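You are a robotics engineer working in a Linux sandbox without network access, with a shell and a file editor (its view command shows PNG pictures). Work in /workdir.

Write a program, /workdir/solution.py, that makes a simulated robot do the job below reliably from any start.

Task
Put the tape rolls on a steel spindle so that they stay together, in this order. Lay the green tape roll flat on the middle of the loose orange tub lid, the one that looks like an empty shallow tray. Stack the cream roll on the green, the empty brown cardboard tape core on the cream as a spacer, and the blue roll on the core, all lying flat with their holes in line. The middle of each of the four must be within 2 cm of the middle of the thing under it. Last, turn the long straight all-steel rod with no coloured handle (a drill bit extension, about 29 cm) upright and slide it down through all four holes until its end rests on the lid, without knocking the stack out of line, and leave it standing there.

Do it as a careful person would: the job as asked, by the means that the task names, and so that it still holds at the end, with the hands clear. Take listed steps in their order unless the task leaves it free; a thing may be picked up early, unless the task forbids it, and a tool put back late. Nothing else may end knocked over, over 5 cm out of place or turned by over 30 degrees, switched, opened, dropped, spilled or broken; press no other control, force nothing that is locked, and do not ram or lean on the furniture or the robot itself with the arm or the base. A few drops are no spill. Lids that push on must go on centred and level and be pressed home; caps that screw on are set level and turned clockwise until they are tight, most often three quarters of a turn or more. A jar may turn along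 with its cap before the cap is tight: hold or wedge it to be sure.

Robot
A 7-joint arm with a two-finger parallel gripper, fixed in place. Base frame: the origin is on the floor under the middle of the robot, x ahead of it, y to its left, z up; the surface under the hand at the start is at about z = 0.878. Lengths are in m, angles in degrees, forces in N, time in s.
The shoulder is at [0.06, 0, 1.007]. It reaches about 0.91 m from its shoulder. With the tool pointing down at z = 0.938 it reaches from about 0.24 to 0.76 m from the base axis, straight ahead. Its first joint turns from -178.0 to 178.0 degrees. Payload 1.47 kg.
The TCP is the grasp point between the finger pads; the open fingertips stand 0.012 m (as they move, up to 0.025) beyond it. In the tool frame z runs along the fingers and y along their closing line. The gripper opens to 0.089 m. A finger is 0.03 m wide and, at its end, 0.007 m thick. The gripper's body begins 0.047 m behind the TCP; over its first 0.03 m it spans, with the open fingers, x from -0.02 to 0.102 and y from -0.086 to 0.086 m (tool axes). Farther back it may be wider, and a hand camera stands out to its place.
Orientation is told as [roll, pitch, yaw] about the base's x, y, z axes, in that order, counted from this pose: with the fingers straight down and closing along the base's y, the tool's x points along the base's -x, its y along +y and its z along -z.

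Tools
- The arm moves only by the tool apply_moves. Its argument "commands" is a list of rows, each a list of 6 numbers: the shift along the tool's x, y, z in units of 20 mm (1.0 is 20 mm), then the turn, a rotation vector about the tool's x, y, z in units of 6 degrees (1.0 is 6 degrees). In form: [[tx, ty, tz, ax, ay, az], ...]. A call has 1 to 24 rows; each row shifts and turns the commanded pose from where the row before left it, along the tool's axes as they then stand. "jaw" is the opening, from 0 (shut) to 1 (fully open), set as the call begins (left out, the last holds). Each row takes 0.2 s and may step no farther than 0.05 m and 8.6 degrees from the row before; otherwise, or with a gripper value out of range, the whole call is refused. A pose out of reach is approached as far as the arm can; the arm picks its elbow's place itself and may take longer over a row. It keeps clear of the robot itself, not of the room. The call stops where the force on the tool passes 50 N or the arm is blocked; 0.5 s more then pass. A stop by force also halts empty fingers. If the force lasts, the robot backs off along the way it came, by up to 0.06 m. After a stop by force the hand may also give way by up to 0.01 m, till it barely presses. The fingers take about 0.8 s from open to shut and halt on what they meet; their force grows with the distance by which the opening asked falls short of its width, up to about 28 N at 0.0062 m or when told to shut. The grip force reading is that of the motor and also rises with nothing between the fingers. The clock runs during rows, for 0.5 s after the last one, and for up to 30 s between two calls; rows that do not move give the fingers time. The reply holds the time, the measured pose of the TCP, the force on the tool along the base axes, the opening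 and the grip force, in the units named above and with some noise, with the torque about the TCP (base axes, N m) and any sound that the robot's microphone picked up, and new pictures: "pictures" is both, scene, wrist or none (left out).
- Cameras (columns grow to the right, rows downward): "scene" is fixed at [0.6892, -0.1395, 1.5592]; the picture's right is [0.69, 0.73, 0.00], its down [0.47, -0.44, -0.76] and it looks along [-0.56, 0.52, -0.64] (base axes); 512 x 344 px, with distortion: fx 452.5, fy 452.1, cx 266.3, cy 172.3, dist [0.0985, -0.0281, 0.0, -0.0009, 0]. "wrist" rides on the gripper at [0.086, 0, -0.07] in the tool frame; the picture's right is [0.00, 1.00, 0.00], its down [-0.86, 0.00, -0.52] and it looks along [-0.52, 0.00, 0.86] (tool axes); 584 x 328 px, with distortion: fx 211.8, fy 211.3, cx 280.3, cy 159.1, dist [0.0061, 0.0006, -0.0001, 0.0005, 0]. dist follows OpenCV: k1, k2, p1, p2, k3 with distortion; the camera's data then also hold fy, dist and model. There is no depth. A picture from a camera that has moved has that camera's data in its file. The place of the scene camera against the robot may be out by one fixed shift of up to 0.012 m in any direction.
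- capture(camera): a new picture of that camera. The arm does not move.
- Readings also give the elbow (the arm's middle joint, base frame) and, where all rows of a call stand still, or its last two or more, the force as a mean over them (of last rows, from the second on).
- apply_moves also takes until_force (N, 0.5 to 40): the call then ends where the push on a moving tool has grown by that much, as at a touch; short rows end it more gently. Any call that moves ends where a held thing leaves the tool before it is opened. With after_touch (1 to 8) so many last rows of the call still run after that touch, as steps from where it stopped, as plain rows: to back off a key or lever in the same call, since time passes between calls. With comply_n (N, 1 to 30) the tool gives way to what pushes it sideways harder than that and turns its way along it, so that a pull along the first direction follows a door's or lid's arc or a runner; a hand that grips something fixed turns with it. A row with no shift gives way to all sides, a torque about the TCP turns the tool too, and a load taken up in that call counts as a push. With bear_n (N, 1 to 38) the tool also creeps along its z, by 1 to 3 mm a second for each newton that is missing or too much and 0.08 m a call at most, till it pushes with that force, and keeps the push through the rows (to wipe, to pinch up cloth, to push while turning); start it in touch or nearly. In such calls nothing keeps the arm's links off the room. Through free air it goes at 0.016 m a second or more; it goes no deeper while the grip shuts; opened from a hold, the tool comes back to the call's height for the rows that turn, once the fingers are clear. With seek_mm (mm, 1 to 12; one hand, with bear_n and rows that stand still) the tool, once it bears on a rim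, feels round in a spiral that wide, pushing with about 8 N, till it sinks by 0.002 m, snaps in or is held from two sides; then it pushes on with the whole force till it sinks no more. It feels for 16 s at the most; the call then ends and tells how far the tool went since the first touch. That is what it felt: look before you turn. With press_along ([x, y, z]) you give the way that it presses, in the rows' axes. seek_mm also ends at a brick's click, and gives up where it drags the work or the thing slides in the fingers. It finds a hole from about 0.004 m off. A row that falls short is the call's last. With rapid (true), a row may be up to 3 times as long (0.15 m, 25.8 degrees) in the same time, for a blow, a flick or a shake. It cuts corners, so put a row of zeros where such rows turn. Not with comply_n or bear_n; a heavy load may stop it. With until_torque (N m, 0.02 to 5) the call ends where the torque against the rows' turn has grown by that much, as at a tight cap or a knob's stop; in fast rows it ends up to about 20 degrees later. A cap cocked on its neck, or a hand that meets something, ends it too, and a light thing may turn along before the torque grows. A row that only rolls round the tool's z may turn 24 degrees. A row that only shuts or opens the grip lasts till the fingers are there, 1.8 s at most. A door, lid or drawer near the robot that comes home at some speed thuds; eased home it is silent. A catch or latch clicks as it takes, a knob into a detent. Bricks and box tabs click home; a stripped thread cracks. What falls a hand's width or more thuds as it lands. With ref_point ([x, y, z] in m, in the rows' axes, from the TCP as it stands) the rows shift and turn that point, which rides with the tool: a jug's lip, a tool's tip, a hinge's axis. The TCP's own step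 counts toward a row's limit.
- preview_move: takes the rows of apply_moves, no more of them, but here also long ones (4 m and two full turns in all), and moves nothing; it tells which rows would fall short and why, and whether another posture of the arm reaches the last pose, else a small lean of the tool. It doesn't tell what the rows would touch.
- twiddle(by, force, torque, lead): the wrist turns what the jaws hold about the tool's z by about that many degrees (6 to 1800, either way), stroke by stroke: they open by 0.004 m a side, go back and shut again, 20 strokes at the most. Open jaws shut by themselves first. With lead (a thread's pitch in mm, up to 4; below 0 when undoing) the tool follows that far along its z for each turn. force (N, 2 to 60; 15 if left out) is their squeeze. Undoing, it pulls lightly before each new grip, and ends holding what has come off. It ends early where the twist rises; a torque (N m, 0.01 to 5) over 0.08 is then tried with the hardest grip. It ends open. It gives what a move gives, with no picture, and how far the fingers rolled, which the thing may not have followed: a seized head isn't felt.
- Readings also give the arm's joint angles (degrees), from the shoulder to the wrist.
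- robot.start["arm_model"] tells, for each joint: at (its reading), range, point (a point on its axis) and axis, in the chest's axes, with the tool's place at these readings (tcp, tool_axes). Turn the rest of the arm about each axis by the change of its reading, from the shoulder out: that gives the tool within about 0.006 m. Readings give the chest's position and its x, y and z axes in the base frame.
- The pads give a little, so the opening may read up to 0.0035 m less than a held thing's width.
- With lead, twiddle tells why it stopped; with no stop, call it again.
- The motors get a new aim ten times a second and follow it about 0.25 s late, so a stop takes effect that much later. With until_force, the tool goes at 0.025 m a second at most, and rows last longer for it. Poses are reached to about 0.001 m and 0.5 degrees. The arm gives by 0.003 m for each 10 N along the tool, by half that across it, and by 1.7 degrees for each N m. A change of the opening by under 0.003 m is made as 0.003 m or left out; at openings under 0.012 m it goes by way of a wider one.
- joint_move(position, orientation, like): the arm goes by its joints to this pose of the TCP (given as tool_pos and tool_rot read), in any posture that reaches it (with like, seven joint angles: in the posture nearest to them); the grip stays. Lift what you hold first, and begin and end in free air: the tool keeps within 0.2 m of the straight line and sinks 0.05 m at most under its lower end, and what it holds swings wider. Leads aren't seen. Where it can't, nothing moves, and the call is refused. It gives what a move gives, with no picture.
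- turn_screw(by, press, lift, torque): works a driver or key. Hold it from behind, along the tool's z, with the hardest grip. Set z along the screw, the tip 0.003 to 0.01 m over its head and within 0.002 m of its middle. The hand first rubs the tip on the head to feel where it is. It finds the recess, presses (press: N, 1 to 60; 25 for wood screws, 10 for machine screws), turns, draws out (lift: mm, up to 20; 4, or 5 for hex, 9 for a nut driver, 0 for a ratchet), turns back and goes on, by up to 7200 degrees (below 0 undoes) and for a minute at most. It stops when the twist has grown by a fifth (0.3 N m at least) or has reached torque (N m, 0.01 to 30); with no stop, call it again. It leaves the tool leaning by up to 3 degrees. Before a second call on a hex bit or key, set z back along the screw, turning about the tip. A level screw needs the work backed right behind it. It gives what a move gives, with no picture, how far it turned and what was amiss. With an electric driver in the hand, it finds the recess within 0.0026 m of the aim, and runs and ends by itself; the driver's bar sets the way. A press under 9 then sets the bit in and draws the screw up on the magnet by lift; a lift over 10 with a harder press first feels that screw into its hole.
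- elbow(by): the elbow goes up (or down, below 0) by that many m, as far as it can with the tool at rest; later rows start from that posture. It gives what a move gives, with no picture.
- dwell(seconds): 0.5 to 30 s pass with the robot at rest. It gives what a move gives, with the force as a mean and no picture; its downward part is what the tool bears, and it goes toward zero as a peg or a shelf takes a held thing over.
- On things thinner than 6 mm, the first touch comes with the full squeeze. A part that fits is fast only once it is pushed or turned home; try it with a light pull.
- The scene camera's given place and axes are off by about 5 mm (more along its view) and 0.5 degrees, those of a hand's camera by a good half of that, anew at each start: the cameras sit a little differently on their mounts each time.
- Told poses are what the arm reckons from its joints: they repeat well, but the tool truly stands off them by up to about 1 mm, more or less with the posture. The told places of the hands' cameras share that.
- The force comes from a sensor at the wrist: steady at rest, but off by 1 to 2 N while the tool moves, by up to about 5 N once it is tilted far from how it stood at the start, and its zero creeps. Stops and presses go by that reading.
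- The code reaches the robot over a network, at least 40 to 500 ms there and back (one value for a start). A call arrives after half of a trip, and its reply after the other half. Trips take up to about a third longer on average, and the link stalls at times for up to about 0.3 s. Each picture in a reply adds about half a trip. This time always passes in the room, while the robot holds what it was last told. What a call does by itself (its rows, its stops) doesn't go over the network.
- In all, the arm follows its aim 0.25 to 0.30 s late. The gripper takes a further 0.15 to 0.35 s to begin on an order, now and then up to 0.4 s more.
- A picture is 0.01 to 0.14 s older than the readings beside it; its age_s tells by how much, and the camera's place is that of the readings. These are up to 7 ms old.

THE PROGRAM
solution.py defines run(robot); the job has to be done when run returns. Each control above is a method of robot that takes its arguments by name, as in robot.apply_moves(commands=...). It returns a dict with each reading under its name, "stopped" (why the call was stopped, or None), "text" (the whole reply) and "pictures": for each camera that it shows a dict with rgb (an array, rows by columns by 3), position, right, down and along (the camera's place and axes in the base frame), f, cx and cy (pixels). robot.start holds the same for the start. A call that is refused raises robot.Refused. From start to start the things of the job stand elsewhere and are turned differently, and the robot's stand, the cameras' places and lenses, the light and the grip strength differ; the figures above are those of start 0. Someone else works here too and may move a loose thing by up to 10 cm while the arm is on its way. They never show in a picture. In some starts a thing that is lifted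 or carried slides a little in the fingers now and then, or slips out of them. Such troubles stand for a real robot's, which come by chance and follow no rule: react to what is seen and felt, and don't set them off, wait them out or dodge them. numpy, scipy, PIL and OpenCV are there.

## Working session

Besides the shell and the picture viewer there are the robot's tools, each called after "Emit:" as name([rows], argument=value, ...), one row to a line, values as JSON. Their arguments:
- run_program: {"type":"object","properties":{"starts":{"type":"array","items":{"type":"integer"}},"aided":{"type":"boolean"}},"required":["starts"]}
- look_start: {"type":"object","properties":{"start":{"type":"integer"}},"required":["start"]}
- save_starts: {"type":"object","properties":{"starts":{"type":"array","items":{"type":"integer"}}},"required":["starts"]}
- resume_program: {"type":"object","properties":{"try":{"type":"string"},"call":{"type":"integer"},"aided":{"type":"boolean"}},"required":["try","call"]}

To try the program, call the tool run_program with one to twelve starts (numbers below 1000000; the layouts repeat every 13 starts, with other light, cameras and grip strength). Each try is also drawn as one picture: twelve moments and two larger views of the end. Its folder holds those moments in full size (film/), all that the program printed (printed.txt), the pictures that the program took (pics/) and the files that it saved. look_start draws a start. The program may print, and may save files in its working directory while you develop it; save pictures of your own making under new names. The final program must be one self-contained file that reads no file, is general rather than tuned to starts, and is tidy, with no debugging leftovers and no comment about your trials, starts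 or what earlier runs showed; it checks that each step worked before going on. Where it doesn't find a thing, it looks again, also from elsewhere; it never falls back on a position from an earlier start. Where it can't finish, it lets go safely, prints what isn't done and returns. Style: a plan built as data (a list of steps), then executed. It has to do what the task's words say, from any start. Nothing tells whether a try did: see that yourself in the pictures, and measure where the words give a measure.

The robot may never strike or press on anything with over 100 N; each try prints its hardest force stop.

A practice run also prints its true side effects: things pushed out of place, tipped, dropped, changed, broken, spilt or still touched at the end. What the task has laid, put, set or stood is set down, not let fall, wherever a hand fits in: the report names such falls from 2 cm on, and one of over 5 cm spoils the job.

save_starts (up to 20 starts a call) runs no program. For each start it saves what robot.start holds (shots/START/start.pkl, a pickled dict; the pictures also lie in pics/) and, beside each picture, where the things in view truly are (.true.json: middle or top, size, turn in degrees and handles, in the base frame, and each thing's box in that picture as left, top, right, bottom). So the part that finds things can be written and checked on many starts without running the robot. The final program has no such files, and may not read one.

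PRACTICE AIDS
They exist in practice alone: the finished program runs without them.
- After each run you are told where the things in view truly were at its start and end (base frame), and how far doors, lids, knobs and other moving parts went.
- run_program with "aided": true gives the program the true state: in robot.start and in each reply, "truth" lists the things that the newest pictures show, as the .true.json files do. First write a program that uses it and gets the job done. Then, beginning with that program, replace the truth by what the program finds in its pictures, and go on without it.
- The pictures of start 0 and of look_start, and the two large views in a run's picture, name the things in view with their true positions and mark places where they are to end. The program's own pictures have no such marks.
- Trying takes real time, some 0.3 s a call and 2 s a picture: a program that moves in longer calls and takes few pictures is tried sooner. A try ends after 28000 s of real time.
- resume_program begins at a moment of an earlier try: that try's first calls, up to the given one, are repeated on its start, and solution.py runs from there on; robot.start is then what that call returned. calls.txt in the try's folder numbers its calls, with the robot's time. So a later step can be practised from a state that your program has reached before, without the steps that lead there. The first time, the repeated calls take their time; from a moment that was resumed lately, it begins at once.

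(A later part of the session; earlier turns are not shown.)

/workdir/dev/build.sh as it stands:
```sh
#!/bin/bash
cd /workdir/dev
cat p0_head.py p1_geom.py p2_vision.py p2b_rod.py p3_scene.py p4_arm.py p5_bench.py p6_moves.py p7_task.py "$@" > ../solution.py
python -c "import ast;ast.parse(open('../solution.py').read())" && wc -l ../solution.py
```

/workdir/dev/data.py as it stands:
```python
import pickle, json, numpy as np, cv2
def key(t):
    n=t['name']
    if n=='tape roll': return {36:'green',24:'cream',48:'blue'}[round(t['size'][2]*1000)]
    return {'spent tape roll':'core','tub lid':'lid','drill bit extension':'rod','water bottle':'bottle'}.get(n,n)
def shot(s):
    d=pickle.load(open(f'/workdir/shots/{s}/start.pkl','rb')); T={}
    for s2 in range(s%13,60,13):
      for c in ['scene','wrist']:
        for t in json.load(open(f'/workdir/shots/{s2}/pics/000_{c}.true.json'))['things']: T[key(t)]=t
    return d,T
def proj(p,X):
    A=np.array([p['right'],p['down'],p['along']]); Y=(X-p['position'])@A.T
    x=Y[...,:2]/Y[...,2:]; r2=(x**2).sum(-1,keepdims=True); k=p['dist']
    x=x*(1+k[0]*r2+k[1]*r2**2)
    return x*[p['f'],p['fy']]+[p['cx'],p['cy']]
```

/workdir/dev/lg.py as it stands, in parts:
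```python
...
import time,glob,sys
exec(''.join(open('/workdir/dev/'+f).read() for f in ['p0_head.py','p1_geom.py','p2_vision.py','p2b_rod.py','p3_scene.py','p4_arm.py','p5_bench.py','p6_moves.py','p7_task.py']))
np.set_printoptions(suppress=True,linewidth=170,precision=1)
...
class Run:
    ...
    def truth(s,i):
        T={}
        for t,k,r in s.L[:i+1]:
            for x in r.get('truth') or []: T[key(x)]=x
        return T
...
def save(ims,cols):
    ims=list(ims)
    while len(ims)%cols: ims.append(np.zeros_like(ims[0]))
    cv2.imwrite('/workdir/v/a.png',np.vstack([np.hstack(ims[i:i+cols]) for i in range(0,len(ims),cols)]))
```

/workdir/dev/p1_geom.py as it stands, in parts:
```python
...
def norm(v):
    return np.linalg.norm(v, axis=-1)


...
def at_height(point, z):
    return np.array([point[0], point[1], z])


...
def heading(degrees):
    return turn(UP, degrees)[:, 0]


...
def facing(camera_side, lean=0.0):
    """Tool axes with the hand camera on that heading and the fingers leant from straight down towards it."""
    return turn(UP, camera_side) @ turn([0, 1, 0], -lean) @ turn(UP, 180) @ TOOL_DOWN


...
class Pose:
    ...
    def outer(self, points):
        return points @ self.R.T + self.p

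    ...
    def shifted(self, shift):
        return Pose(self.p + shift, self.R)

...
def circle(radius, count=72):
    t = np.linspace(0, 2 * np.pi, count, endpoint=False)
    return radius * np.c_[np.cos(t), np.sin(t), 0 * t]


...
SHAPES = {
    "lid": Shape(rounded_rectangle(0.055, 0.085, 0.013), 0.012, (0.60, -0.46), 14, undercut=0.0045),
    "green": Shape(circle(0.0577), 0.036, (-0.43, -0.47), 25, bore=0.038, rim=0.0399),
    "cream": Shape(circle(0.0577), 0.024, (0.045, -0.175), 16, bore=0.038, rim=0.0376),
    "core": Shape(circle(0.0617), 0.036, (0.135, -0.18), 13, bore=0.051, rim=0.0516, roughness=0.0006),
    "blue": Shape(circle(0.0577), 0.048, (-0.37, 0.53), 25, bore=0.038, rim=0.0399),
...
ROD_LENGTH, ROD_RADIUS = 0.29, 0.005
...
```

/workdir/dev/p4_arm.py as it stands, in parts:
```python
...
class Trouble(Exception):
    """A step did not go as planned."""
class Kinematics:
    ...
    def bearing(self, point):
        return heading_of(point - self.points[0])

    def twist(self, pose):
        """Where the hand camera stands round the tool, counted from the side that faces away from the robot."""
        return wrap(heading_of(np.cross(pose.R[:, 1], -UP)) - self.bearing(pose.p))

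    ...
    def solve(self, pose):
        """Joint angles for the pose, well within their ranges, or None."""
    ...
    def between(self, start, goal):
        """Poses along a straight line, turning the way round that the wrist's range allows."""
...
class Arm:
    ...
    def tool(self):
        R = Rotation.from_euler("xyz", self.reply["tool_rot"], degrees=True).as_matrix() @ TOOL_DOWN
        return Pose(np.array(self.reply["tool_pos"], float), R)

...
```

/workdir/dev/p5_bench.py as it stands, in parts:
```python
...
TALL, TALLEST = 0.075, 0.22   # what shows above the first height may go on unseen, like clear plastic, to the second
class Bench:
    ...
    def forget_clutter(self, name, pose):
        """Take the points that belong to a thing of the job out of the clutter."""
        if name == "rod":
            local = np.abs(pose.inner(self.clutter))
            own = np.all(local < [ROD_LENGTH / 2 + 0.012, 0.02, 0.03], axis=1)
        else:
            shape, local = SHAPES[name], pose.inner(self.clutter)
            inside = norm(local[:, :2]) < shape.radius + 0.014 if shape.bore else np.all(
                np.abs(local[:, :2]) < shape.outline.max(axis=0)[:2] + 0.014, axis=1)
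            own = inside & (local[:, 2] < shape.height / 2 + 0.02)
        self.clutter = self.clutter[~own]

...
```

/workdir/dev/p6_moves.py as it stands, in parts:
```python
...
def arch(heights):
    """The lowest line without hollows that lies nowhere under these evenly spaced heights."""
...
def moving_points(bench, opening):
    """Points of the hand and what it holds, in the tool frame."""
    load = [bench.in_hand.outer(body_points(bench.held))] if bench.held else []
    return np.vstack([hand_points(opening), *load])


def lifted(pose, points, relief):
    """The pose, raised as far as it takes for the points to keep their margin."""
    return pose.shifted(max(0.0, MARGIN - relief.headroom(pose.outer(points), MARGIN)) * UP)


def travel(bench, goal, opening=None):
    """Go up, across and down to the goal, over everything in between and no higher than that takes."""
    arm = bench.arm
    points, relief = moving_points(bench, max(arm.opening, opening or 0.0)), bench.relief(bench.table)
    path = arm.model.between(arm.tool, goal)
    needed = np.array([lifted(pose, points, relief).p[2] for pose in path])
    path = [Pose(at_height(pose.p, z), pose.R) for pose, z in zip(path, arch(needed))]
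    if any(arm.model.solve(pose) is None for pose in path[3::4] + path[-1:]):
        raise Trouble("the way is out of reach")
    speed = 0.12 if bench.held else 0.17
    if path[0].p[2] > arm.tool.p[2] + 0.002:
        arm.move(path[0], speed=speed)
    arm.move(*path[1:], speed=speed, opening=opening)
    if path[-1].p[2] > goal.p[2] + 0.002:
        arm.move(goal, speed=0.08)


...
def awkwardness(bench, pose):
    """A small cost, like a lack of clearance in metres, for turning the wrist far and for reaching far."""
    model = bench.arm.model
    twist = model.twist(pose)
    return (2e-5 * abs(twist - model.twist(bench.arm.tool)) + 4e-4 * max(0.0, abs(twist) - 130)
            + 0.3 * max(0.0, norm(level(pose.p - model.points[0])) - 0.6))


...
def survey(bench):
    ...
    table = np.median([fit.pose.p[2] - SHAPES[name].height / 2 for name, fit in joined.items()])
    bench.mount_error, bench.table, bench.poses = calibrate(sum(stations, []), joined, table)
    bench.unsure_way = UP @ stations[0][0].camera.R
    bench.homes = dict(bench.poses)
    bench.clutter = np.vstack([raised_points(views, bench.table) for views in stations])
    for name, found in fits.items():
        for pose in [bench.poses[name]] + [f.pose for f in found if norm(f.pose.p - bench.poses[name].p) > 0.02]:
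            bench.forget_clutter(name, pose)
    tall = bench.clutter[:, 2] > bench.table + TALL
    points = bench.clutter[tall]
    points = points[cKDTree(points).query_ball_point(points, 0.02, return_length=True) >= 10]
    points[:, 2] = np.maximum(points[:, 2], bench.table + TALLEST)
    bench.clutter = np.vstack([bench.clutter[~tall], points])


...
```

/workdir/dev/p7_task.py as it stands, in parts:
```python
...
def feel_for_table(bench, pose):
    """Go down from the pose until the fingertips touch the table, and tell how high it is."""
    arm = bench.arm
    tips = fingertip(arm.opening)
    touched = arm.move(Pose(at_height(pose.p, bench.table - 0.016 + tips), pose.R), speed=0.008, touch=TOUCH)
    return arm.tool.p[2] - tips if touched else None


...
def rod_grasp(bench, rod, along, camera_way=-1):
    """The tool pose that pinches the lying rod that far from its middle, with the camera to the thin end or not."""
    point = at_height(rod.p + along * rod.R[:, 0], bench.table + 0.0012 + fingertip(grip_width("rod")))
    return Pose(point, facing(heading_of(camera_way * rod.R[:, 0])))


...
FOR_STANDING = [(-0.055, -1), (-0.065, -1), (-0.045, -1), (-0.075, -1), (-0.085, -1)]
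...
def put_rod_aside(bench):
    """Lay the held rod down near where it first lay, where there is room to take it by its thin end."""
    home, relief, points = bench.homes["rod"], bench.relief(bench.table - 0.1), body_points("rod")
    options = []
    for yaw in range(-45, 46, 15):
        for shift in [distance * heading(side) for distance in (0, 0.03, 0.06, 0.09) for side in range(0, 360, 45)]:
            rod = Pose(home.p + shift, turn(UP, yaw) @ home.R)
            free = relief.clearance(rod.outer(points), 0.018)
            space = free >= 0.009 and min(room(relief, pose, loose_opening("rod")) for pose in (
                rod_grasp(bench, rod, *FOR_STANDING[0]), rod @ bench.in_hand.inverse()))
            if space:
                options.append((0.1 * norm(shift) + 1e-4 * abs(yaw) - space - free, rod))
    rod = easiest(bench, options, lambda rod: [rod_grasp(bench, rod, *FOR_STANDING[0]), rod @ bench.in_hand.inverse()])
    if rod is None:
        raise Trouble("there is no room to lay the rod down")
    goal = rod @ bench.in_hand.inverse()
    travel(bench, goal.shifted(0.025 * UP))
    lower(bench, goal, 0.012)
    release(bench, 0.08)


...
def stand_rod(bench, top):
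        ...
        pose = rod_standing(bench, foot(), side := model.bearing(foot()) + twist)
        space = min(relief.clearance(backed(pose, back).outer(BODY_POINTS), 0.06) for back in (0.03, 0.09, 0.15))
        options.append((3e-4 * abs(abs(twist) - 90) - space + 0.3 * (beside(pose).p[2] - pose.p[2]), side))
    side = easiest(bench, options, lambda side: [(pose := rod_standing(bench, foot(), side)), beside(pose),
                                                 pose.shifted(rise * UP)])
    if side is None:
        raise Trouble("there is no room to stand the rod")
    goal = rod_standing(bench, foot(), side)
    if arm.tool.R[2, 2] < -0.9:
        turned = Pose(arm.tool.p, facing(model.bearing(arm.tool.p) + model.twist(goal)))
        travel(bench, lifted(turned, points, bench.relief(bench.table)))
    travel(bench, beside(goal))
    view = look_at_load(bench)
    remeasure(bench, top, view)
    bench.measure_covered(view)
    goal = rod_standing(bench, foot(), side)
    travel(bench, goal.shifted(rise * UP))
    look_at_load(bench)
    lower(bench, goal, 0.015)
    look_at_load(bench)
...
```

View /workdir/runs/008_start3/film.png

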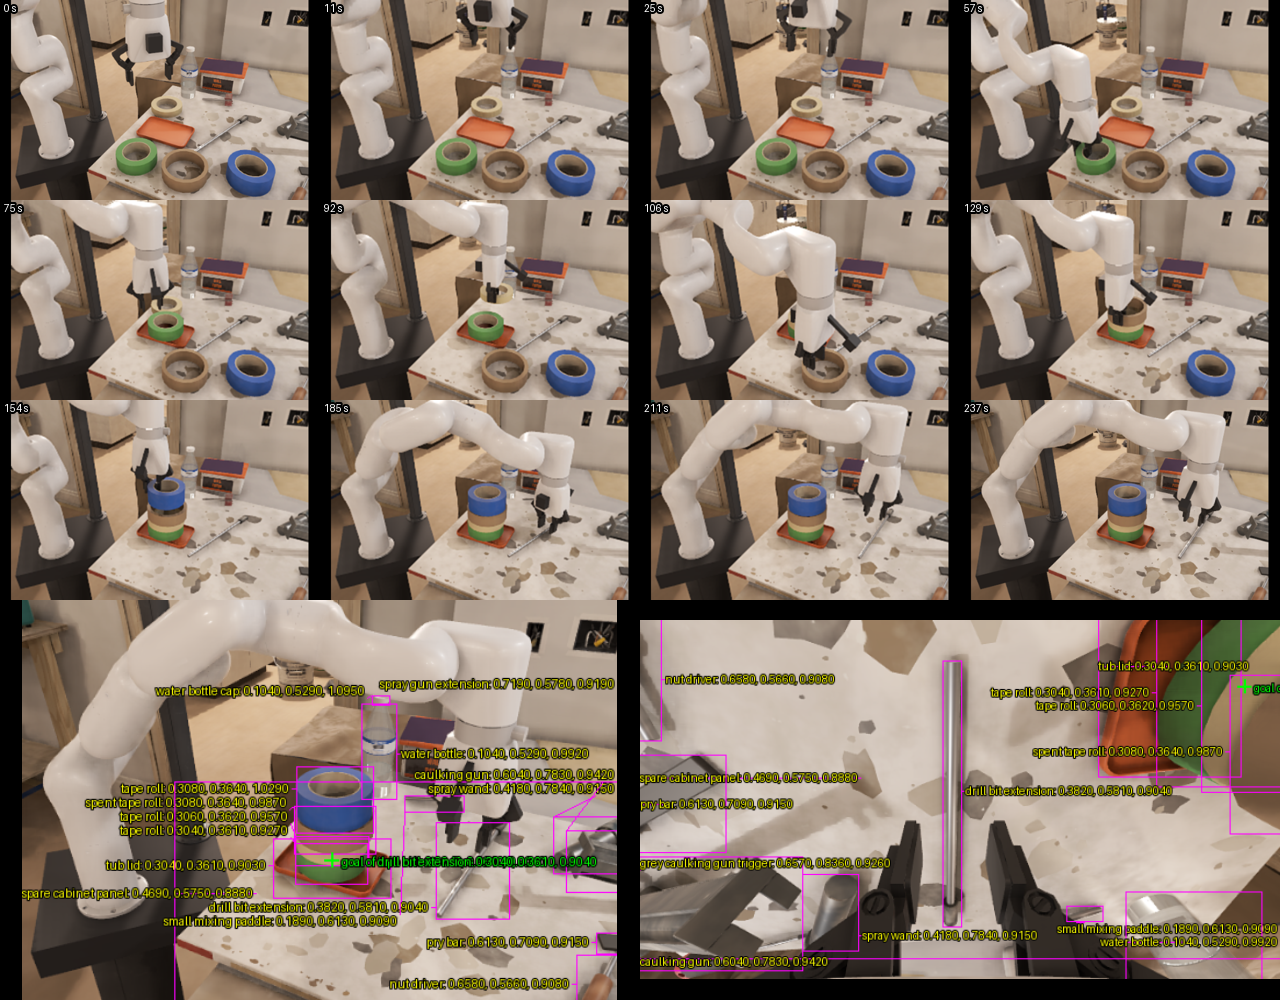

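```bash
cd /workdir/dev; cat > t8.py <<'E'
from lg import *
ims=[]
for name in sys.argv[1:]:
    r=Run(name)
    im=np.full((500,640,3),255,np.uint8)
    def px(p): return (int((p[0]+0.1)*600),int(500-(p[1]-0.0)*600))
    for p in r.clutter[np.argsort(r.clutter[:,2])]:
        h=(p[2]-r.table)
        c=cv2.applyColorMap(np.uint8([[min(255,h/0.1*255)]]),cv2.COLORMAP_JET)[0,0]
        cv2.circle(im,px(p),1,tuple(int(x) for x in c),-1)
    for n,(p,R) in r.poses.items():
        cv2.polylines(im,[np.array([px(q) for q in Pose(p,R).outer(SHAPES[n].outline)])],True,(0,0,0),1)
    T=r.truth(5)
    if 'rod' in T:
        t=T['rod']; d=heading(t['yaw']+90)*0.145; c=np.array(t['centre']); cv2.line(im,px(c-d),px(c+d),(255,0,255),1)
    cv2.putText(im,name,(5,15),0,0.5,(0,0,0))
    ims.append(im)
save(ims,2)
E
python t8.py 008_start1 008_start2 008_start3 008_start4
```

```text
(no output)
```

View /workdir/v/a.png

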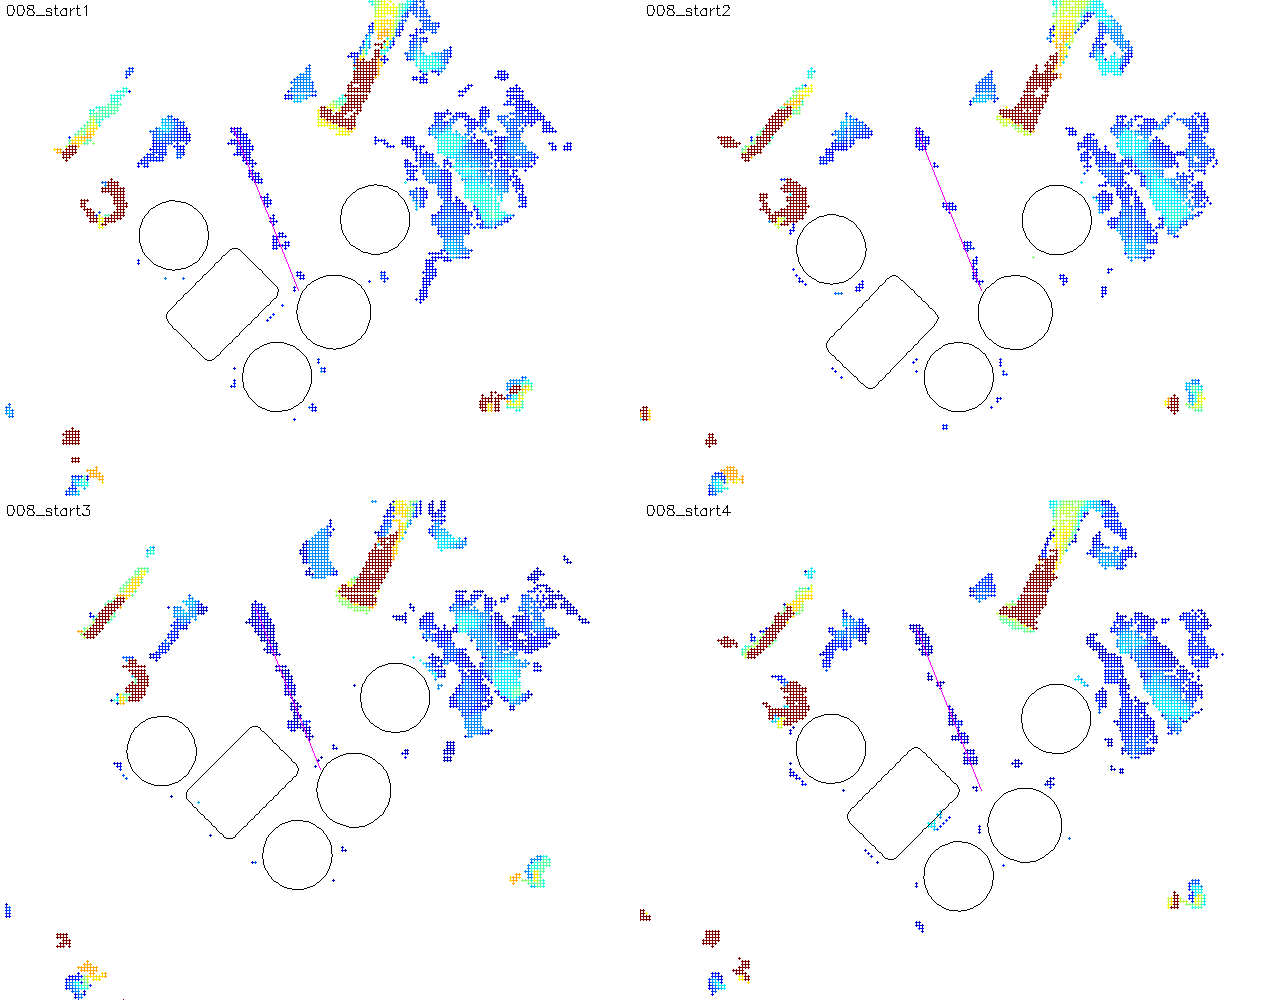

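```bash
cd /workdir/dev; cat > ed.py <<'E'
def sub(f,a,b):
    s=open('/workdir/dev/'+f).read(); assert s.count(a)==1,(f,a,s.count(a)); open('/workdir/dev/'+f,'w').write(s.replace(a,b))
E
python - <<'E'
from ed import sub
sub('p6_moves.py','''def travel(bench, goal, opening=None):
    """Go up, across and down to the goal, over everything in between and no higher than that takes."""
    arm = bench.arm
    points, relief = moving_points(bench, max(arm.opening, opening or 0.0)), bench.relief(bench.table)
    path = arm.model.between(arm.tool, goal)
    needed = np.array([lifted(pose, points, relief).p[2] for pose in path])
    path = [Pose(at_height(pose.p, z), pose.R) for pose, z in zip(path, arch(needed))]
    if any(arm.model.solve(pose) is None for pose in path[3::4] + path[-1:]):
        raise Trouble("the way is out of reach")
    speed''','''def route(bench, goal, opening):
    """Poses over everything on the way and no higher than that takes, bowed in or out if the arm's reach needs it."""
    model, points, relief = bench.arm.model, moving_points(bench, opening), bench.relief(bench.table)
    line = model.between(bench.arm.tool, goal)
    for bow in (0, -0.05, 0.05, -0.1, 0.1, -0.15):
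        path = [pose.shifted(bow * np.sin(phase) * heading(model.bearing(pose.p)))
                for pose, phase in zip(line, np.linspace(0, np.pi, len(line)))]
        heights = arch(np.array([lifted(pose, points, relief).p[2] for pose in path]))
        path = [Pose(at_height(pose.p, z), pose.R) for pose, z in zip(path, heights)]
        if all(model.solve(pose) is not None for pose in path[2::3] + path[-1:]):
            return path
    raise Trouble("the way is out of reach")


def travel(bench, goal, opening=None):
    """Go up, across and down to the goal."""
    arm = bench.arm
    path = route(bench, goal, max(arm.opening, opening or 0.0))
    speed''')
sub('p6_moves.py','''    tall = bench.clutter[:, 2] > bench.table + TALL
    points = bench.clutter[tall]
    points = points[cKDTree(points).query_ball_point(points, 0.02, return_length=True) >= 10]
    points[:, 2] = np.maximum(points[:, 2], bench.table + TALLEST)
    bench.clutter = np.vstack([bench.clutter[~tall], points])
''','''    tall = bench.clutter[:, 2] > bench.table + TALL
    neighbours = cKDTree(bench.clutter).query_ball_point(bench.clutter, 0.02, return_length=True)
    bench.clutter[tall, 2] = np.maximum(bench.clutter[tall, 2], bench.table + TALLEST)
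    bench.clutter = bench.clutter[neighbours >= np.where(tall, 10, 20)]
''')
sub('p5_bench.py','''[ROD_LENGTH / 2 + 0.012, 0.02, 0.03]''','''[ROD_LENGTH / 2 + 0.012, 0.03, 0.02]''')
sub('p7_task.py','''    if arm.tool.R[2, 2] < -0.9:
        turned = Pose(arm.tool.p, facing(model.bearing(arm.tool.p) + model.twist(goal)))
        travel(bench, lifted(turned, points, bench.relief(bench.table)))
''','')
sub('p7_task.py','''                options.append((0.1 * norm(shift) + 1e-4 * abs(yaw) - space - free, rod))''',
'''                reach = awkwardness(bench, rod_grasp(bench, rod, *FOR_STANDING[0]))
                options.append((0.2 * norm(shift) + 1e-4 * abs(yaw) + reach - space - free, rod))''')
sub('p7_task.py','''    return arm.tool.p[2] - tips if touched else None''','''    return arm.tool.p[2] - tips - 0.001 if touched else None''')
E
cat > t9.py <<'E'
from lg import *
ims=[]
for name in sys.argv[1:]:
    r=Run(name)
    im=np.full((500,640,3),255,np.uint8)
    def px(p): return (int((p[0]+0.1)*600),int(500-(p[1]-0.0)*600))
    c=r.clutter; n=cKDTree(c).query_ball_point(c,0.02,return_length=True)
    c=c[(n>=20)|(c[:,2]>1)]
    for p in c[np.argsort(c[:,2])]:
        h=(p[2]-r.table)
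        c=cv2.applyColorMap(np.uint8([[min(255,h/0.1*255)]]),cv2.COLORMAP_JET)[0,0]
        cv2.circle(im,px(p),1,tuple(int(x) for x in c),-1)
    for n,(p,R) in r.poses.items():
        cv2.polylines(im,[np.array([px(q) for q in Pose(p,R).outer(SHAPES[n].outline)])],True,(0,0,0),1)
    cv2.putText(im,name,(5,15),0,0.5,(0,0,0))
    ims.append(im)
save(ims,2)
E
./build.sh dbg.py
```

```text
1640 ../solution.py
```

Emit:
run_program(starts=[3,5,6,7,8,9], aided=true)

```text
start 3: the program ran to its end; ended at 225 s after 128 calls; force stops 0; side effects: none; picture: runs/009_start3/film.png
truly, at the start (base frame, m): tape roll middle [0.396, 0.24, 0.916], turned 45.0 degrees; tub lid middle [0.304, 0.361, 0.903], turned 135.0 degrees; tape roll middle [0.17, 0.413, 0.909], turned 138.0 degrees; spent tape roll middle [0.49, 0.348, 0.916], turned 45.0 degrees; tape roll middle [0.559, 0.502, 0.922], turned 45.0 degrees; drill bit extension middle [0.38, 0.519, 0.904], turned 22.0 degrees; nail set middle [0.64, 0.406, 0.905], turned -17.0 degrees; water bottle cap middle [0.104, 0.529, 1.095], turned 65.0 degrees; spare cabinet panel middle [0.469, 0.575, 0.888], turned 44.0 degrees; water bottle middle [0.104, 0.529, 0.992], turned 65.0 degrees; spray bottle trigger middle [0.758, 0.202, 0.982], turned to -0.0 degrees (shut 0.0, open 24.0); hose swivel middle [0.682, 0.47, 0.913], turned 25.0 degrees; sandpaper pack middle [0.642, 0.065, 0.882], turned 43.0 degrees
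truly, at the end (base frame, m): tape roll middle [0.304, 0.361, 0.927], turned 58.0 degrees; tub lid middle [0.304, 0.361, 0.903], turned 135.0 degrees; tape roll middle [0.306, 0.362, 0.957], turned -155.0 degrees; spent tape roll middle [0.306, 0.364, 0.987], turned 56.0 degrees; tape roll middle [0.306, 0.365, 1.029], turned 57.0 degrees; drill bit extension middle [0.308, 0.365, 1.046], turned -124.0 degrees; nail set middle [0.64, 0.407, 0.905], turned -17.0 degrees; sandpaper pack middle [0.642, 0.065, 0.882], turned 43.0 degrees; hose swivel middle [0.682, 0.47, 0.913], turned 25.0 degrees; spare cabinet panel middle [0.469, 0.575, 0.888], turned 44.0 degrees; nut driver middle [0.658, 0.566, 0.908], turned 31.0 degrees; water bottle cap middle [0.104, 0.53, 1.095], turned 65.0 degrees
truly, parts that move: spray bottle trigger turns from 0 (shut) to 24 (open) degrees: -0 at the start, -0 to -0 on the way, -0 at the end; grey caulking gun trigger turns from 0 (shut) to 26 (open) degrees: -0 at the start, -0 to -0 on the way, -0 at the end
Done.

start 5: the program ran to its end; ended at 251 s after 134 calls; force stops 0; side effects: none; picture: runs/009_start5/film.png
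truly, at the start (base frame, m): tape roll middle [0.431, 0.205, 0.916], turned 45.0 degrees; tub lid middle [0.339, 0.325, 0.903], turned 135.0 degrees; tape roll middle [0.219, 0.417, 0.909], turned 45.0 degrees; spent tape roll middle [0.56, 0.29, 0.916], turned -151.0 degrees; tape roll middle [0.594, 0.467, 0.922], turned 45.0 degrees; drill bit extension middle [0.415, 0.484, 0.904], turned 22.0 degrees; water bottle cap middle [0.14, 0.494, 1.095], turned 65.0 degrees; nail set middle [0.675, 0.371, 0.905], turned -17.0 degrees; water bottle middle [0.14, 0.494, 0.992], turned 65.0 degrees
truly, at the end (base frame, m): tape roll middle [0.341, 0.327, 0.927], turned 92.0 degrees; tub lid middle [0.34, 0.326, 0.903], turned 135.0 degrees; tape roll middle [0.343, 0.325, 0.957], turned 55.0 degrees; spent tape roll middle [0.344, 0.325, 0.987], turned -140.0 degrees; tape roll middle [0.344, 0.323, 1.029], turned 41.0 degrees; drill bit extension middle [0.346, 0.323, 1.046], turned -132.0 degrees; nail set middle [0.675, 0.371, 0.905], turned -17.0 degrees; spray bottle trigger middle [0.793, 0.167, 0.982], turned to -0.0 degrees (shut 0.0, open 24.0); hose swivel middle [0.718, 0.435, 0.913], turned 25.0 degrees; spare cabinet panel middle [0.504, 0.539, 0.888], turned 44.0 degrees; nut driver middle [0.693, 0.53, 0.908], turned 31.0 degrees; water bottle cap middle [0.14, 0.494, 1.095], turned 65.0 degrees
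truly, parts that move: spray bottle trigger turns from 0 (shut) to 24 (open) degrees: -0 at the start, -0 to -0 on the way, -0 at the end
stack the core on the cream roll: the core one is not where it was
Done.

start 6: the program ran to its end; ended at 228 s after 128 calls; force stops 0; side effects: none; picture: runs/009_start6/film.png
truly, at the start (base frame, m): tape roll middle [0.396, 0.17, 0.916], turned 45.0 degrees; tub lid middle [0.304, 0.29, 0.903], turned 135.0 degrees; tape roll middle [0.155, 0.339, 0.909], turned 46.0 degrees; spent tape roll middle [0.49, 0.277, 0.916], turned 45.0 degrees; tape roll middle [0.559, 0.431, 0.922], turned 45.0 degrees; drill bit extension middle [0.379, 0.448, 0.904], turned 22.0 degrees; water bottle cap middle [0.104, 0.459, 1.095], turned 65.0 degrees; water bottle middle [0.104, 0.458, 0.992], turned 65.0 degrees; spare cabinet panel middle [0.469, 0.504, 0.888], turned 44.0 degrees; small mixing paddle middle [0.189, 0.542, 0.909], turned -39.0 degrees; nail set middle [0.64, 0.336, 0.905], turned -17.0 degrees
truly, at the end (base frame, m): tape roll middle [0.303, 0.287, 0.927], turned 55.0 degrees; tub lid middle [0.304, 0.29, 0.903], turned 135.0 degrees; tape roll middle [0.305, 0.288, 0.957], turned 113.0 degrees; spent tape roll middle [0.306, 0.289, 0.987], turned 56.0 degrees; tape roll middle [0.305, 0.288, 1.029], turned 56.0 degrees; drill bit extension middle [0.307, 0.284, 1.046], turned -130.0 degrees; nail set middle [0.64, 0.336, 0.905], turned -17.0 degrees; spray bottle trigger middle [0.758, 0.131, 0.982], turned to -0.0 degrees (shut 0.0, open 24.0); sandpaper pack middle [0.642, -0.006, 0.882], turned 43.0 degrees; hose swivel middle [0.682, 0.4, 0.913], turned 25.0 degrees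; spare cabinet panel middle [0.469, 0.504, 0.888], turned 44.0 degrees; nut driver middle [0.658, 0.495, 0.908], turned 31.0 degrees; water bottle cap middle [0.104, 0.459, 1.095], turned 65.0 degrees
truly, parts that move: spray bottle trigger turns from 0 (shut) to 24 (open) degrees: -0 at the start, -0 to -0 on the way, -0 at the end
Done.

start 7: the program ran to its end; ended at 269 s after 147 calls; force stops 0; side effects: none; picture: runs/009_start7/film.png
truly, at the start (base frame, m): tape roll middle [0.396, 0.099, 0.916], turned 45.0 degrees; tub lid middle [0.304, 0.219, 0.903], turned 135.0 degrees; tape roll middle [0.206, 0.317, 0.909], turned -133.0 degrees; spent tape roll middle [0.49, 0.207, 0.916], turned 45.0 degrees; tape roll middle [0.559, 0.361, 0.922], turned 45.0 degrees; drill bit extension middle [0.38, 0.378, 0.904], turned 22.0 degrees; water bottle cap middle [0.104, 0.388, 1.095], turned 65.0 degrees; water bottle middle [0.104, 0.388, 0.992], turned 65.0 degrees
truly, at the end (base frame, m): tape roll middle [0.307, 0.216, 0.927], turned 88.0 degrees; tub lid middle [0.306, 0.218, 0.903], turned 133.0 degrees; tape roll middle [0.31, 0.216, 0.957], turned -168.0 degrees; spent tape roll middle [0.312, 0.217, 0.987], turned 52.0 degrees; tape roll middle [0.312, 0.216, 1.029], turned 23.0 degrees; drill bit extension middle [0.315, 0.215, 1.046], turned -140.0 degrees; nail set middle [0.64, 0.265, 0.905], turned -17.0 degrees; sandpaper pack middle [0.642, -0.077, 0.882], turned 43.0 degrees; spray bottle trigger middle [0.758, 0.06, 0.982], turned to -0.0 degrees (shut 0.0, open 24.0); hose swivel middle [0.682, 0.329, 0.913], turned 25.0 degrees; spare cabinet panel middle [0.469, 0.433, 0.888], turned 44.0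 degrees; water bottle cap middle [0.104, 0.388, 1.095], turned 65.0 degrees
truly, parts that move: spray bottle trigger turns from 0 (shut) to 24 (open) degrees: -0 at the start, -0 to -0 on the way, -0 at the end
Done.

start 8: the program ran to its end; ended at 268 s after 127 calls; force stops 0; side effects: none; picture: runs/009_start8/film.png
truly, at the start (base frame, m): tape roll middle [0.325, 0.17, 0.916], turned 45.0 degrees; tub lid middle [0.191, 0.272, 0.903], turned 131.0 degrees; tape roll middle [0.113, 0.382, 0.909], turned 45.0 degrees; spent tape roll middle [0.419, 0.277, 0.916], turned 45.0 degrees; tape roll middle [0.488, 0.431, 0.922], turned 45.0 degrees; drill bit extension middle [0.309, 0.448, 0.904], turned 22.0 degrees; water bottle cap middle [0.033, 0.459, 1.095], turned 65.0 degrees; water bottle middle [0.034, 0.458, 0.992], turned 65.0 degrees; small mixing paddle middle [0.119, 0.542, 0.909], turned -39.0 degrees; half sandpaper sheet middle [-0.025, 0.64, 0.975], its own corners [[-0.024, 0.533, 0.975], [0.078, 0.669, 0.975], [-0.025, 0.747, 0.976], [-0.128, 0.611, 0.975]], 100% lying open; spare cabinet panel middle [0.398, 0.504, 0.888], turned 44.0 degrees; patch compound tub middle [-0.018, 0.647, 0.926], turned 49.0 degrees
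truly, at the end (base frame, m): tape roll middle [0.192, 0.271, 0.927], turned 56.0 degrees; tub lid middle [0.191, 0.272, 0.903], turned 131.0 degrees; tape roll middle [0.192, 0.271, 0.957], turned 33.0 degrees; spent tape roll middle [0.193, 0.272, 0.987], turned 157.0 degrees; tape roll middle [0.195, 0.271, 1.029], turned -2.0 degrees; drill bit extension middle [0.191, 0.274, 1.046], turned 78.0 degrees; water bottle cap middle [0.033, 0.459, 1.095], turned 65.0 degrees; water bottle middle [0.034, 0.459, 0.992], turned 65.0 degrees; small mixing paddle middle [0.119, 0.542, 0.909], turned -39.0 degrees; half sandpaper sheet middle [-0.025, 0.64, 0.975], its own corners [[-0.024, 0.533, 0.975], [0.078, 0.669, 0.975], [-0.025, 0.747, 0.976], [-0.128, 0.611, 0.975]], 100% lying open; patch compound tub middle [-0.018, 0.647, 0.926], turned 49.0 degrees
truly, parts that move: grey caulking gun trigger turns from 0 (shut) to 26 (open) degrees: -0 at the start, -0 to -0 on the way, -0 at the end
stand the rod in the holes: the arm fell short of its goal
stand the rod in the holes: the move ended early: stopped in row 5: the arm was blocked (arm near the robot's body); the commanded pose is now the measured one
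Done.

start 9: the program ran to its end; ended at 11 s after 8 calls; force stops 0; side effects: none; picture: runs/009_start9/film.png
truly, at the start (base frame, m): tape roll middle [0.325, 0.17, 0.916], turned 45.0 degrees; tub lid middle [0.204, 0.272, 0.903], turned -34.0 degrees; tape roll middle [0.113, 0.382, 0.909], turned 45.0 degrees; spent tape roll middle [0.419, 0.277, 0.916], turned 45.0 degrees; tape roll middle [0.488, 0.431, 0.922], turned 45.0 degrees; drill bit extension middle [0.309, 0.448, 0.904], turned 22.0 degrees; spray bottle trigger middle [0.687, 0.131, 0.982], turned to -0.0 degrees (shut 0.0, open 24.0); sandpaper pack middle [0.571, -0.006, 0.882], turned 43.0 degrees; nail set middle [0.569, 0.336, 0.905], turned -17.0 degrees; sandpaper scrap middle [0.653, -0.161, 0.879], its own corners [[0.654, -0.208, 0.878], [0.7, -0.162, 0.878], [0.651, -0.113, 0.878], [0.605, -0.159, 0.878]], 100% lying open; spray bottle middle [0.72, 0.14, 0.887], turned -165.0 degrees; hose swivel middle [0.612, 0.399, 0.913], turned 25.0 degrees
truly, at the end (base frame, m): tape roll middle [0.325, 0.17, 0.916], turned 45.0 degrees; tub lid middle [0.204, 0.272, 0.903], turned -34.0 degrees; tape roll middle [0.113, 0.382, 0.909], turned 45.0 degrees; spent tape roll middle [0.419, 0.277, 0.916], turned 45.0 degrees; tape roll middle [0.488, 0.431, 0.922], turned 45.0 degrees; drill bit extension middle [0.309, 0.448, 0.904], turned 22.0 degrees; spray bottle trigger middle [0.687, 0.131, 0.982], turned to -0.0 degrees (shut 0.0, open 24.0); sandpaper pack middle [0.571, -0.006, 0.882], turned 43.0 degrees; nail set middle [0.569, 0.336, 0.905], turned -17.0 degrees; sandpaper scrap middle [0.653, -0.161, 0.879], its own corners [[0.654, -0.208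, 0.878], [0.7, -0.162, 0.878], [0.651, -0.113, 0.878], [0.605, -0.159, 0.878]], 100% lying open; spray bottle middle [0.72, 0.14, 0.887], turned -165.0 degrees; hose swivel middle [0.612, 0.399, 0.913], turned 25.0 degrees
truly, parts that move: spray bottle trigger turns from 0 (shut) to 24 (open) degrees: -0 at the start, -0 to -0 on the way, -0 at the end
survey the bench: a pose is out of reach
survey the bench: a pose is out of reach
survey the bench: a pose is out of reach
survey the bench: a pose is out of reach
Not done: survey the bench; lay the green roll on the lid; stack the cream roll on the green; stack the core on the cream roll; stack the blue roll on the core; stand the rod in the holes
```

```bash
cd /workdir/runs; echo == 9; cut -c1-200 009_start9/trace.txt | head -14; echo == 8; awk '/stand_rod/{f=1} f' 009_start8/trace.txt | cut -c1-200 | tail -48; echo == 5; grep -B8 -A8 '>>> stack' 009_start5/trace.txt | cut -c1-200
```

```text
== 9
#0  0.0 [0.4523, 0.0845, 1.1353] [0.0, 0.0, 0.1] F [0.0, 0.0, 0.0] w 0.0888 0.2 q [99, -39, -57, 101, -32, 101, -138]  
#1 survey 0.8 [0.4523, 0.0846, 1.1353] [0.0, 0.0, 0.1] F [0.0, 0.0, 0.1] w 0.0888 0.1 q [99, -39, -57, 101, -32, 101, -138]  
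#2 survey/look 1.7 [0.4522, 0.0846, 1.1353] [0.0, 0.0, 0.1] F [-0.1, 0.0, 0.0] w 0.0888 0.1 q [99, -39, -57, 101, -32, 101, -138]  
>>> survey the bench: a pose is out of reach
#3 survey 4.2 [0.4522, 0.0846, 1.1353] [0.0, 0.0, 0.1] F [0.0, 0.0, -0.1] w 0.0888 0.1 q [99, -39, -57, 101, -32, 101, -138]  
#4 survey/look 5.1 [0.4522, 0.0846, 1.1353] [0.0, 0.0, 0.1] F [0.0, 0.1, 0.0] w 0.0888 0.0 q [99, -39, -57, 101, -32, 101, -138]  
>>> survey the bench: a pose is out of reach
#5 survey 7.3 [0.4522, 0.0846, 1.1353] [0.0, 0.0, 0.1] F [0.0, 0.0, 0.0] w 0.0888 0.1 q [99, -39, -57, 101, -32, 101, -138]  
#6 survey/look 8.2 [0.4522, 0.0846, 1.1353] [0.0, 0.0, 0.1] F [0.0, 0.0, 0.0] w 0.0888 0.0 q [99, -39, -57, 101, -32, 101, -138]  
>>> survey the bench: a pose is out of reach
#7 survey 10.5 [0.4522, 0.0846, 1.1353] [0.0, 0.0, 0.1] F [0.0, 0.0, -0.1] w 0.0888 0.0 q [99, -39, -57, 101, -32, 101, -138]  
#8 survey/look 11.4 [0.4522, 0.0846, 1.1353] [0.0, 0.0, 0.1] F [0.0, 0.0, 0.1] w 0.0888 0.1 q [99, -39, -57, 101, -32, 101, -138]  
>>> survey the bench: a pose is out of reach
>>> Not done: survey the bench; lay the green roll on the lid; stack the cream roll on the green; stack the core on the cream roll; stack the blue roll on the core; stand the rod in the holes
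== 8
     rod 0.99 rod [0.31   0.4518 0.9038] tilt 0.0 err [ 1.   3.8 -0.2] true tilt 1 112.4
     options 5 [-0.0403 -0.0383 -0.0345 -0.0325]
#104 stand_rod/pick_rod/travel 213.8 [0.3314, 0.4008, 1.0247] [-0.3, 0.2, 112.2] F [-0.4, 0.6, 0.0] w 0.036 0.2 q [75, 1, -19, 106, 0, 73, 124]  
#105 stand_rod/pick_rod/look 214.8 [0.3311, 0.4011, 1.0245] [-0.3, 0.2, 112.3] F [-0.4, 0.6, -0.1] w 0.036 0.1 q [75, 1, -19, 106, 0, 73, 124]  
     rod 0.98 rod [0.3068 0.457  0.9038] tilt 0.0 err [-2.2  9.  -0.2] true tilt 1 112.0
#106 stand_rod/pick_rod 216.3 [0.3293, 0.3999, 1.014] [0.1, -0.2, 111.8] F [-0.4, 0.1, 0.4] w 0.036 0.1 q [75, 1, -19, 108, 0, 71, 124]  
#107 stand_rod/pick_rod 220.6 [0.3298, 0.3999, 0.9357] [0.1, -0.1, 111.8] F [-0.6, 0.4, 0.3] w 0.036 0.0 q [74, 4, -18, 117, 2, 58, 123]  
#108 stand_rod/pick_rod/feel_for_table 223.8 [0.33, 0.4001, 0.921] [-0.1, 0.1, 112.0] F [-0.4, 0.3, 1.0] w 0.036 0.0 q [73, 6, -18, 119, 2, 56, 123] stopped in row 12: the force on the tool changed by
#109 stand_rod/pick_rod 225.1 [0.3292, 0.4006, 0.923] [-0.1, 0.0, 112.0] F [-0.7, 0.3, 0.4] w 0.036 0.1 q [74, 5, -18, 118, 2, 56, 123]  
#110 stand_rod/pick_rod/take 226.3 [0.33, 0.4, 0.923] [-0.1, 0.0, 111.9] F [-0.5, 0.3, 0.2] w 0.036 0.1 q [73, 5, -18, 118, 2, 56, 123]  
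#111 stand_rod/pick_rod/take/grip 228.2 [0.3297, 0.4001, 0.9218] [-0.1, 0.0, 112.0] F [-0.6, 0.2, 0.3] w 0.0093 28.0 q [73, 5, -18, 119, 2, 56, 123]  
     * true rod [0.311, 0.449, 0.904] 22.0 1
#112 stand_rod/pick_rod/take 229.6 [0.3295, 0.4004, 0.9379] [-0.1, 0.2, 112.0] F [-0.6, 0.2, -1.0] w 0.0093 27.7 q [73, 4, -18, 117, 1, 59, 123]  
     * true rod [0.311, 0.449, 0.92] 22.0 1
#113 stand_rod/pick_rod/look_at_load/look 230.7 [0.3294, 0.4002, 0.9375] [-0.1, 0.2, 112.0] F [-0.5, 0.1, -1.0] w 0.0093 27.8 q [73, 4, -18, 117, 1, 59, 123]  
     options 10 [-0.048  -0.048  -0.0435 -0.0435]
#114 stand_rod/travel 232.2 [0.3296, 0.4001, 0.9447] [-0.1, 0.2, 112.0] F [-0.3, 0.0, -0.9] w 0.0093 28.2 q [73, 4, -18, 116, 1, 60, 123]  
     * true rod [0.311, 0.449, 0.927] 22.0 0
#115 stand_rod/travel 237.4 [0.1131, 0.3305, 1.2362] [-0.5, 64.8, 152.6] F [0.6, 0.6, -1.1] w 0.0093 28.1 q [102, 1, 12, 90, -53, 134, 119]  
     * true rod [0.109, 0.333, 1.18] 63.0 64
#116 stand_rod/travel 240.4 [0.0533, 0.3248, 1.1802] [-11.0, 79.5, 151.3] F [0.8, 0.7, -0.8] w 0.0093 27.5 q [54, 17, 83, 102, -61, 148, 139]  
     * true rod [0.063, 0.324, 1.125] 72.0 79
>>> stand the rod in the holes: the arm fell short of its goal
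     options 10 [-0.048  -0.048  -0.0435 -0.0435]
#117 stand_rod/travel 242.1 [0.0291, 0.3059, 1.1249] [47.4, 89.7, -144.5] F [1.1, 0.6, -0.6] w 0.0093 27.6 q [64, 26, 80, 112, -58, 153, 152]  
     * true rod [0.048, 0.302, 1.072] 78.0 89
#118 stand_rod/look_at_load/look 243.2 [0.0292, 0.3058, 1.1257] [52.4, 89.8, -139.5] F [1.2, 0.4, -0.6] w 0.0093 27.9 q [64, 25, 80, 112, -58, 153, 152]  
     measure True blue [0.194  0.272  1.0286] tilt 0.0 err [-1.   1.  -0.4] true tilt 0
     covered lid [0.1907 0.2714 0.9024] tilt 0.0 err [-0.3 -0.6 -0.6] true tilt 0
     covered green [0.1912 0.271  0.9275] tilt 0.0 err [-0.8 -0.   0.5] true tilt 0
     covered cream [0.1924 0.2716 0.9576] tilt 0.0 err [0.4 0.6 0.6] true tilt 0
     covered core [0.1934 0.2724 0.9874] tilt 0.0 err [0.4 0.4 0.4] true tilt 0
     covered blue [0.194  0.272  1.0286] tilt 0.0 err [-1.   1.  -0.4] true tilt 0
#119 stand_rod/travel 247.3 [0.1747, 0.2763, 1.2725] [-101.8, 90.0, 66.8] F [1.4, 0.5, -0.7] w 0.0093 27.8 q [6, 37, 135, 125, -98, 160, 108]  
     * true rod [0.193, 0.272, 1.22] 78.0 89
#120 stand_rod/look_at_load/look 248.4 [0.1744, 0.2765, 1.2725] [-95.2, 90.0, 73.4] F [1.4, 0.6, -0.6] w 0.0093 28.0 q [6, 37, 135, 125, -98, 160, 108]  
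#121 stand_rod/lower 254.2 [0.1743, 0.2766, 1.1578] [-105.2, 90.0, 63.4] F [1.3, 0.7, -0.7] w 0.0093 27.2 q [7, 35, 125, 134, -77, 152, 136]  
     * true rod [0.193, 0.273, 1.105] 78.0 89
#122 stand_rod/lower 256.9 [0.1748, 0.2761, 1.1159] [-87.8, 90.0, 80.8] F [1.3, 0.4, -0.5] w 0.0093 28.4 q [10, 33, 119, 137, -73, 148, 144]  
     * true rod [0.193, 0.272, 1.063] 78.0 89
#123 stand_rod/lower 260.6 [0.1742, 0.2765, 1.0989] [-97.6, 90.0, 70.4] F [1.1, 0.6, 0.7] w 0.0093 27.6 q [11, 31, 116, 138, -71, 145, 147] stopped in row 14: the force on the tool changed by as much 
     * true rod [0.193, 0.272, 1.046] 78.0 89
#124 stand_rod/look_at_load/look 261.6 [0.1742, 0.2765, 1.0989] [-99.2, 90.0, 68.9] F [1.3, 0.6, 0.7] w 0.0093 27.9 q [11, 31, 116, 138, -71, 145, 147]  
#125 stand_rod/release/grip 263.4 [0.1742, 0.2765, 1.0989] [-100.0, 90.0, 68.1] F [1.1, 0.6, 0.6] w 0.0357 0.0 q [11, 31, 116, 138, -71, 145, 147]  
#126 stand_rod/release 266.3 [0.0365, 0.3056, 1.0982] [-125.8, 90.0, 42.2] F [1.3, 0.1, 0.5] w 0.0357 0.1 q [65, 25, 76, 115, -56, 149, 155]  
#127 stand_rod/inspect_stack/go_and_look/travel 268.1 [0.0568, 0.2986, 1.1922] [4.6, 87.7, -176.7] F [0.9, 0.9, 0.4] w 0.0888 0.1 q [39, 32, 115, 119, -74, 160, 137] stopped in row 5: the arm was bloc
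>>> stand the rod in the holes: the move ended early: stopped in row 5: the arm was blocked (arm near the robot's body); the commanded pose is now the measured one
>>> Done.
== 5
     options 48 [-0.0419 -0.0419 -0.0418 -0.0418]
#62 stack_ring/pick_ring/travel 115.1 [0.5699, 0.2356, 1.0087] [0.1, -0.1, -170.5] F [-0.1, -0.4, -0.2] w 0.0316 0.1 q [31, 17, -7, 89, 2, 75, 14]  
#63 stack_ring/pick_ring/look 115.9 [0.5696, 0.2358, 1.009] [0.1, 0.0, -170.5] F [-0.2, -0.5, 0.0] w 0.0316 0.0 q [31, 17, -7, 89, 2, 75, 14]  
     measure True core [0.5608 0.289  0.9163] tilt 0.0 err [ 0.8 -1.   0.3] true tilt 0
#64 stack_ring/pick_ring 117.5 [0.5696, 0.2358, 0.9682] [0.1, 0.0, -170.5] F [-0.1, -0.7, -0.3] w 0.0316 0.1 q [31, 18, -7, 94, 2, 68, 14]  
     * true core [0.568, 0.339, 0.916] -151.0 0
#65 stack_ring/pick_ring/look 118.4 [0.5696, 0.2359, 0.9683] [0.1, 0.0, -171.0] F [-0.1, -0.6, -0.4] w 0.0316 0.1 q [31, 18, -7, 94, 2, 68, 14]  
     measure True core [0.5688 0.3386 0.9162] tilt 0.0 err [ 0.8 -0.4  0.2] true tilt 0
>>> stack the core on the cream roll: the core one is not where it was
     options 38 [-0.042  -0.0417 -0.0414 -0.0413]
#66 stack_ring/pick_ring/travel 119.9 [0.5697, 0.2359, 0.9767] [0.1, 0.0, -171.0] F [-0.6, -0.2, -0.5] w 0.0316 0.1 q [31, 18, -7, 93, 2, 70, 14]  
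#67 stack_ring/pick_ring/travel 121.3 [0.5828, 0.2868, 1.0085] [-0.3, -0.1, -164.7] F [-0.2, -0.4, -0.3] w 0.0316 0.1 q [32, 24, -5, 78, 2, 78, 12]  
#68 stack_ring/pick_ring/look 122.2 [0.5828, 0.2864, 1.0087] [-0.3, 0.0, -164.8] F [-0.3, -0.5, -0.3] w 0.0316 0.1 q [32, 24, -5, 78, 2, 78, 12]  
     measure True core [0.5688 0.3385 0.9159] tilt 0.0 err [ 0.8 -0.5 -0.1] true tilt 0
#69 stack_ring/pick_ring 123.9 [0.5829, 0.2858, 0.9674] [0.2, 0.0, -164.8] F [-0.6, -0.4, -0.4] w 0.0316 0.1 q [32, 25, -4, 84, 2, 71, 12]  
#70 stack_ring/pick_ring/look 124.7 [0.583, 0.2858, 0.9677] [0.2, 0.0, -164.8] F [-0.6, -0.3, -0.5] w 0.0316 0.1 q [32, 25, -5, 84, 2, 71, 12]  
     measure True core [0.5689 0.3385 0.9161] tilt 0.0 err [ 0.9 -0.5  0.1] true tilt 0
```

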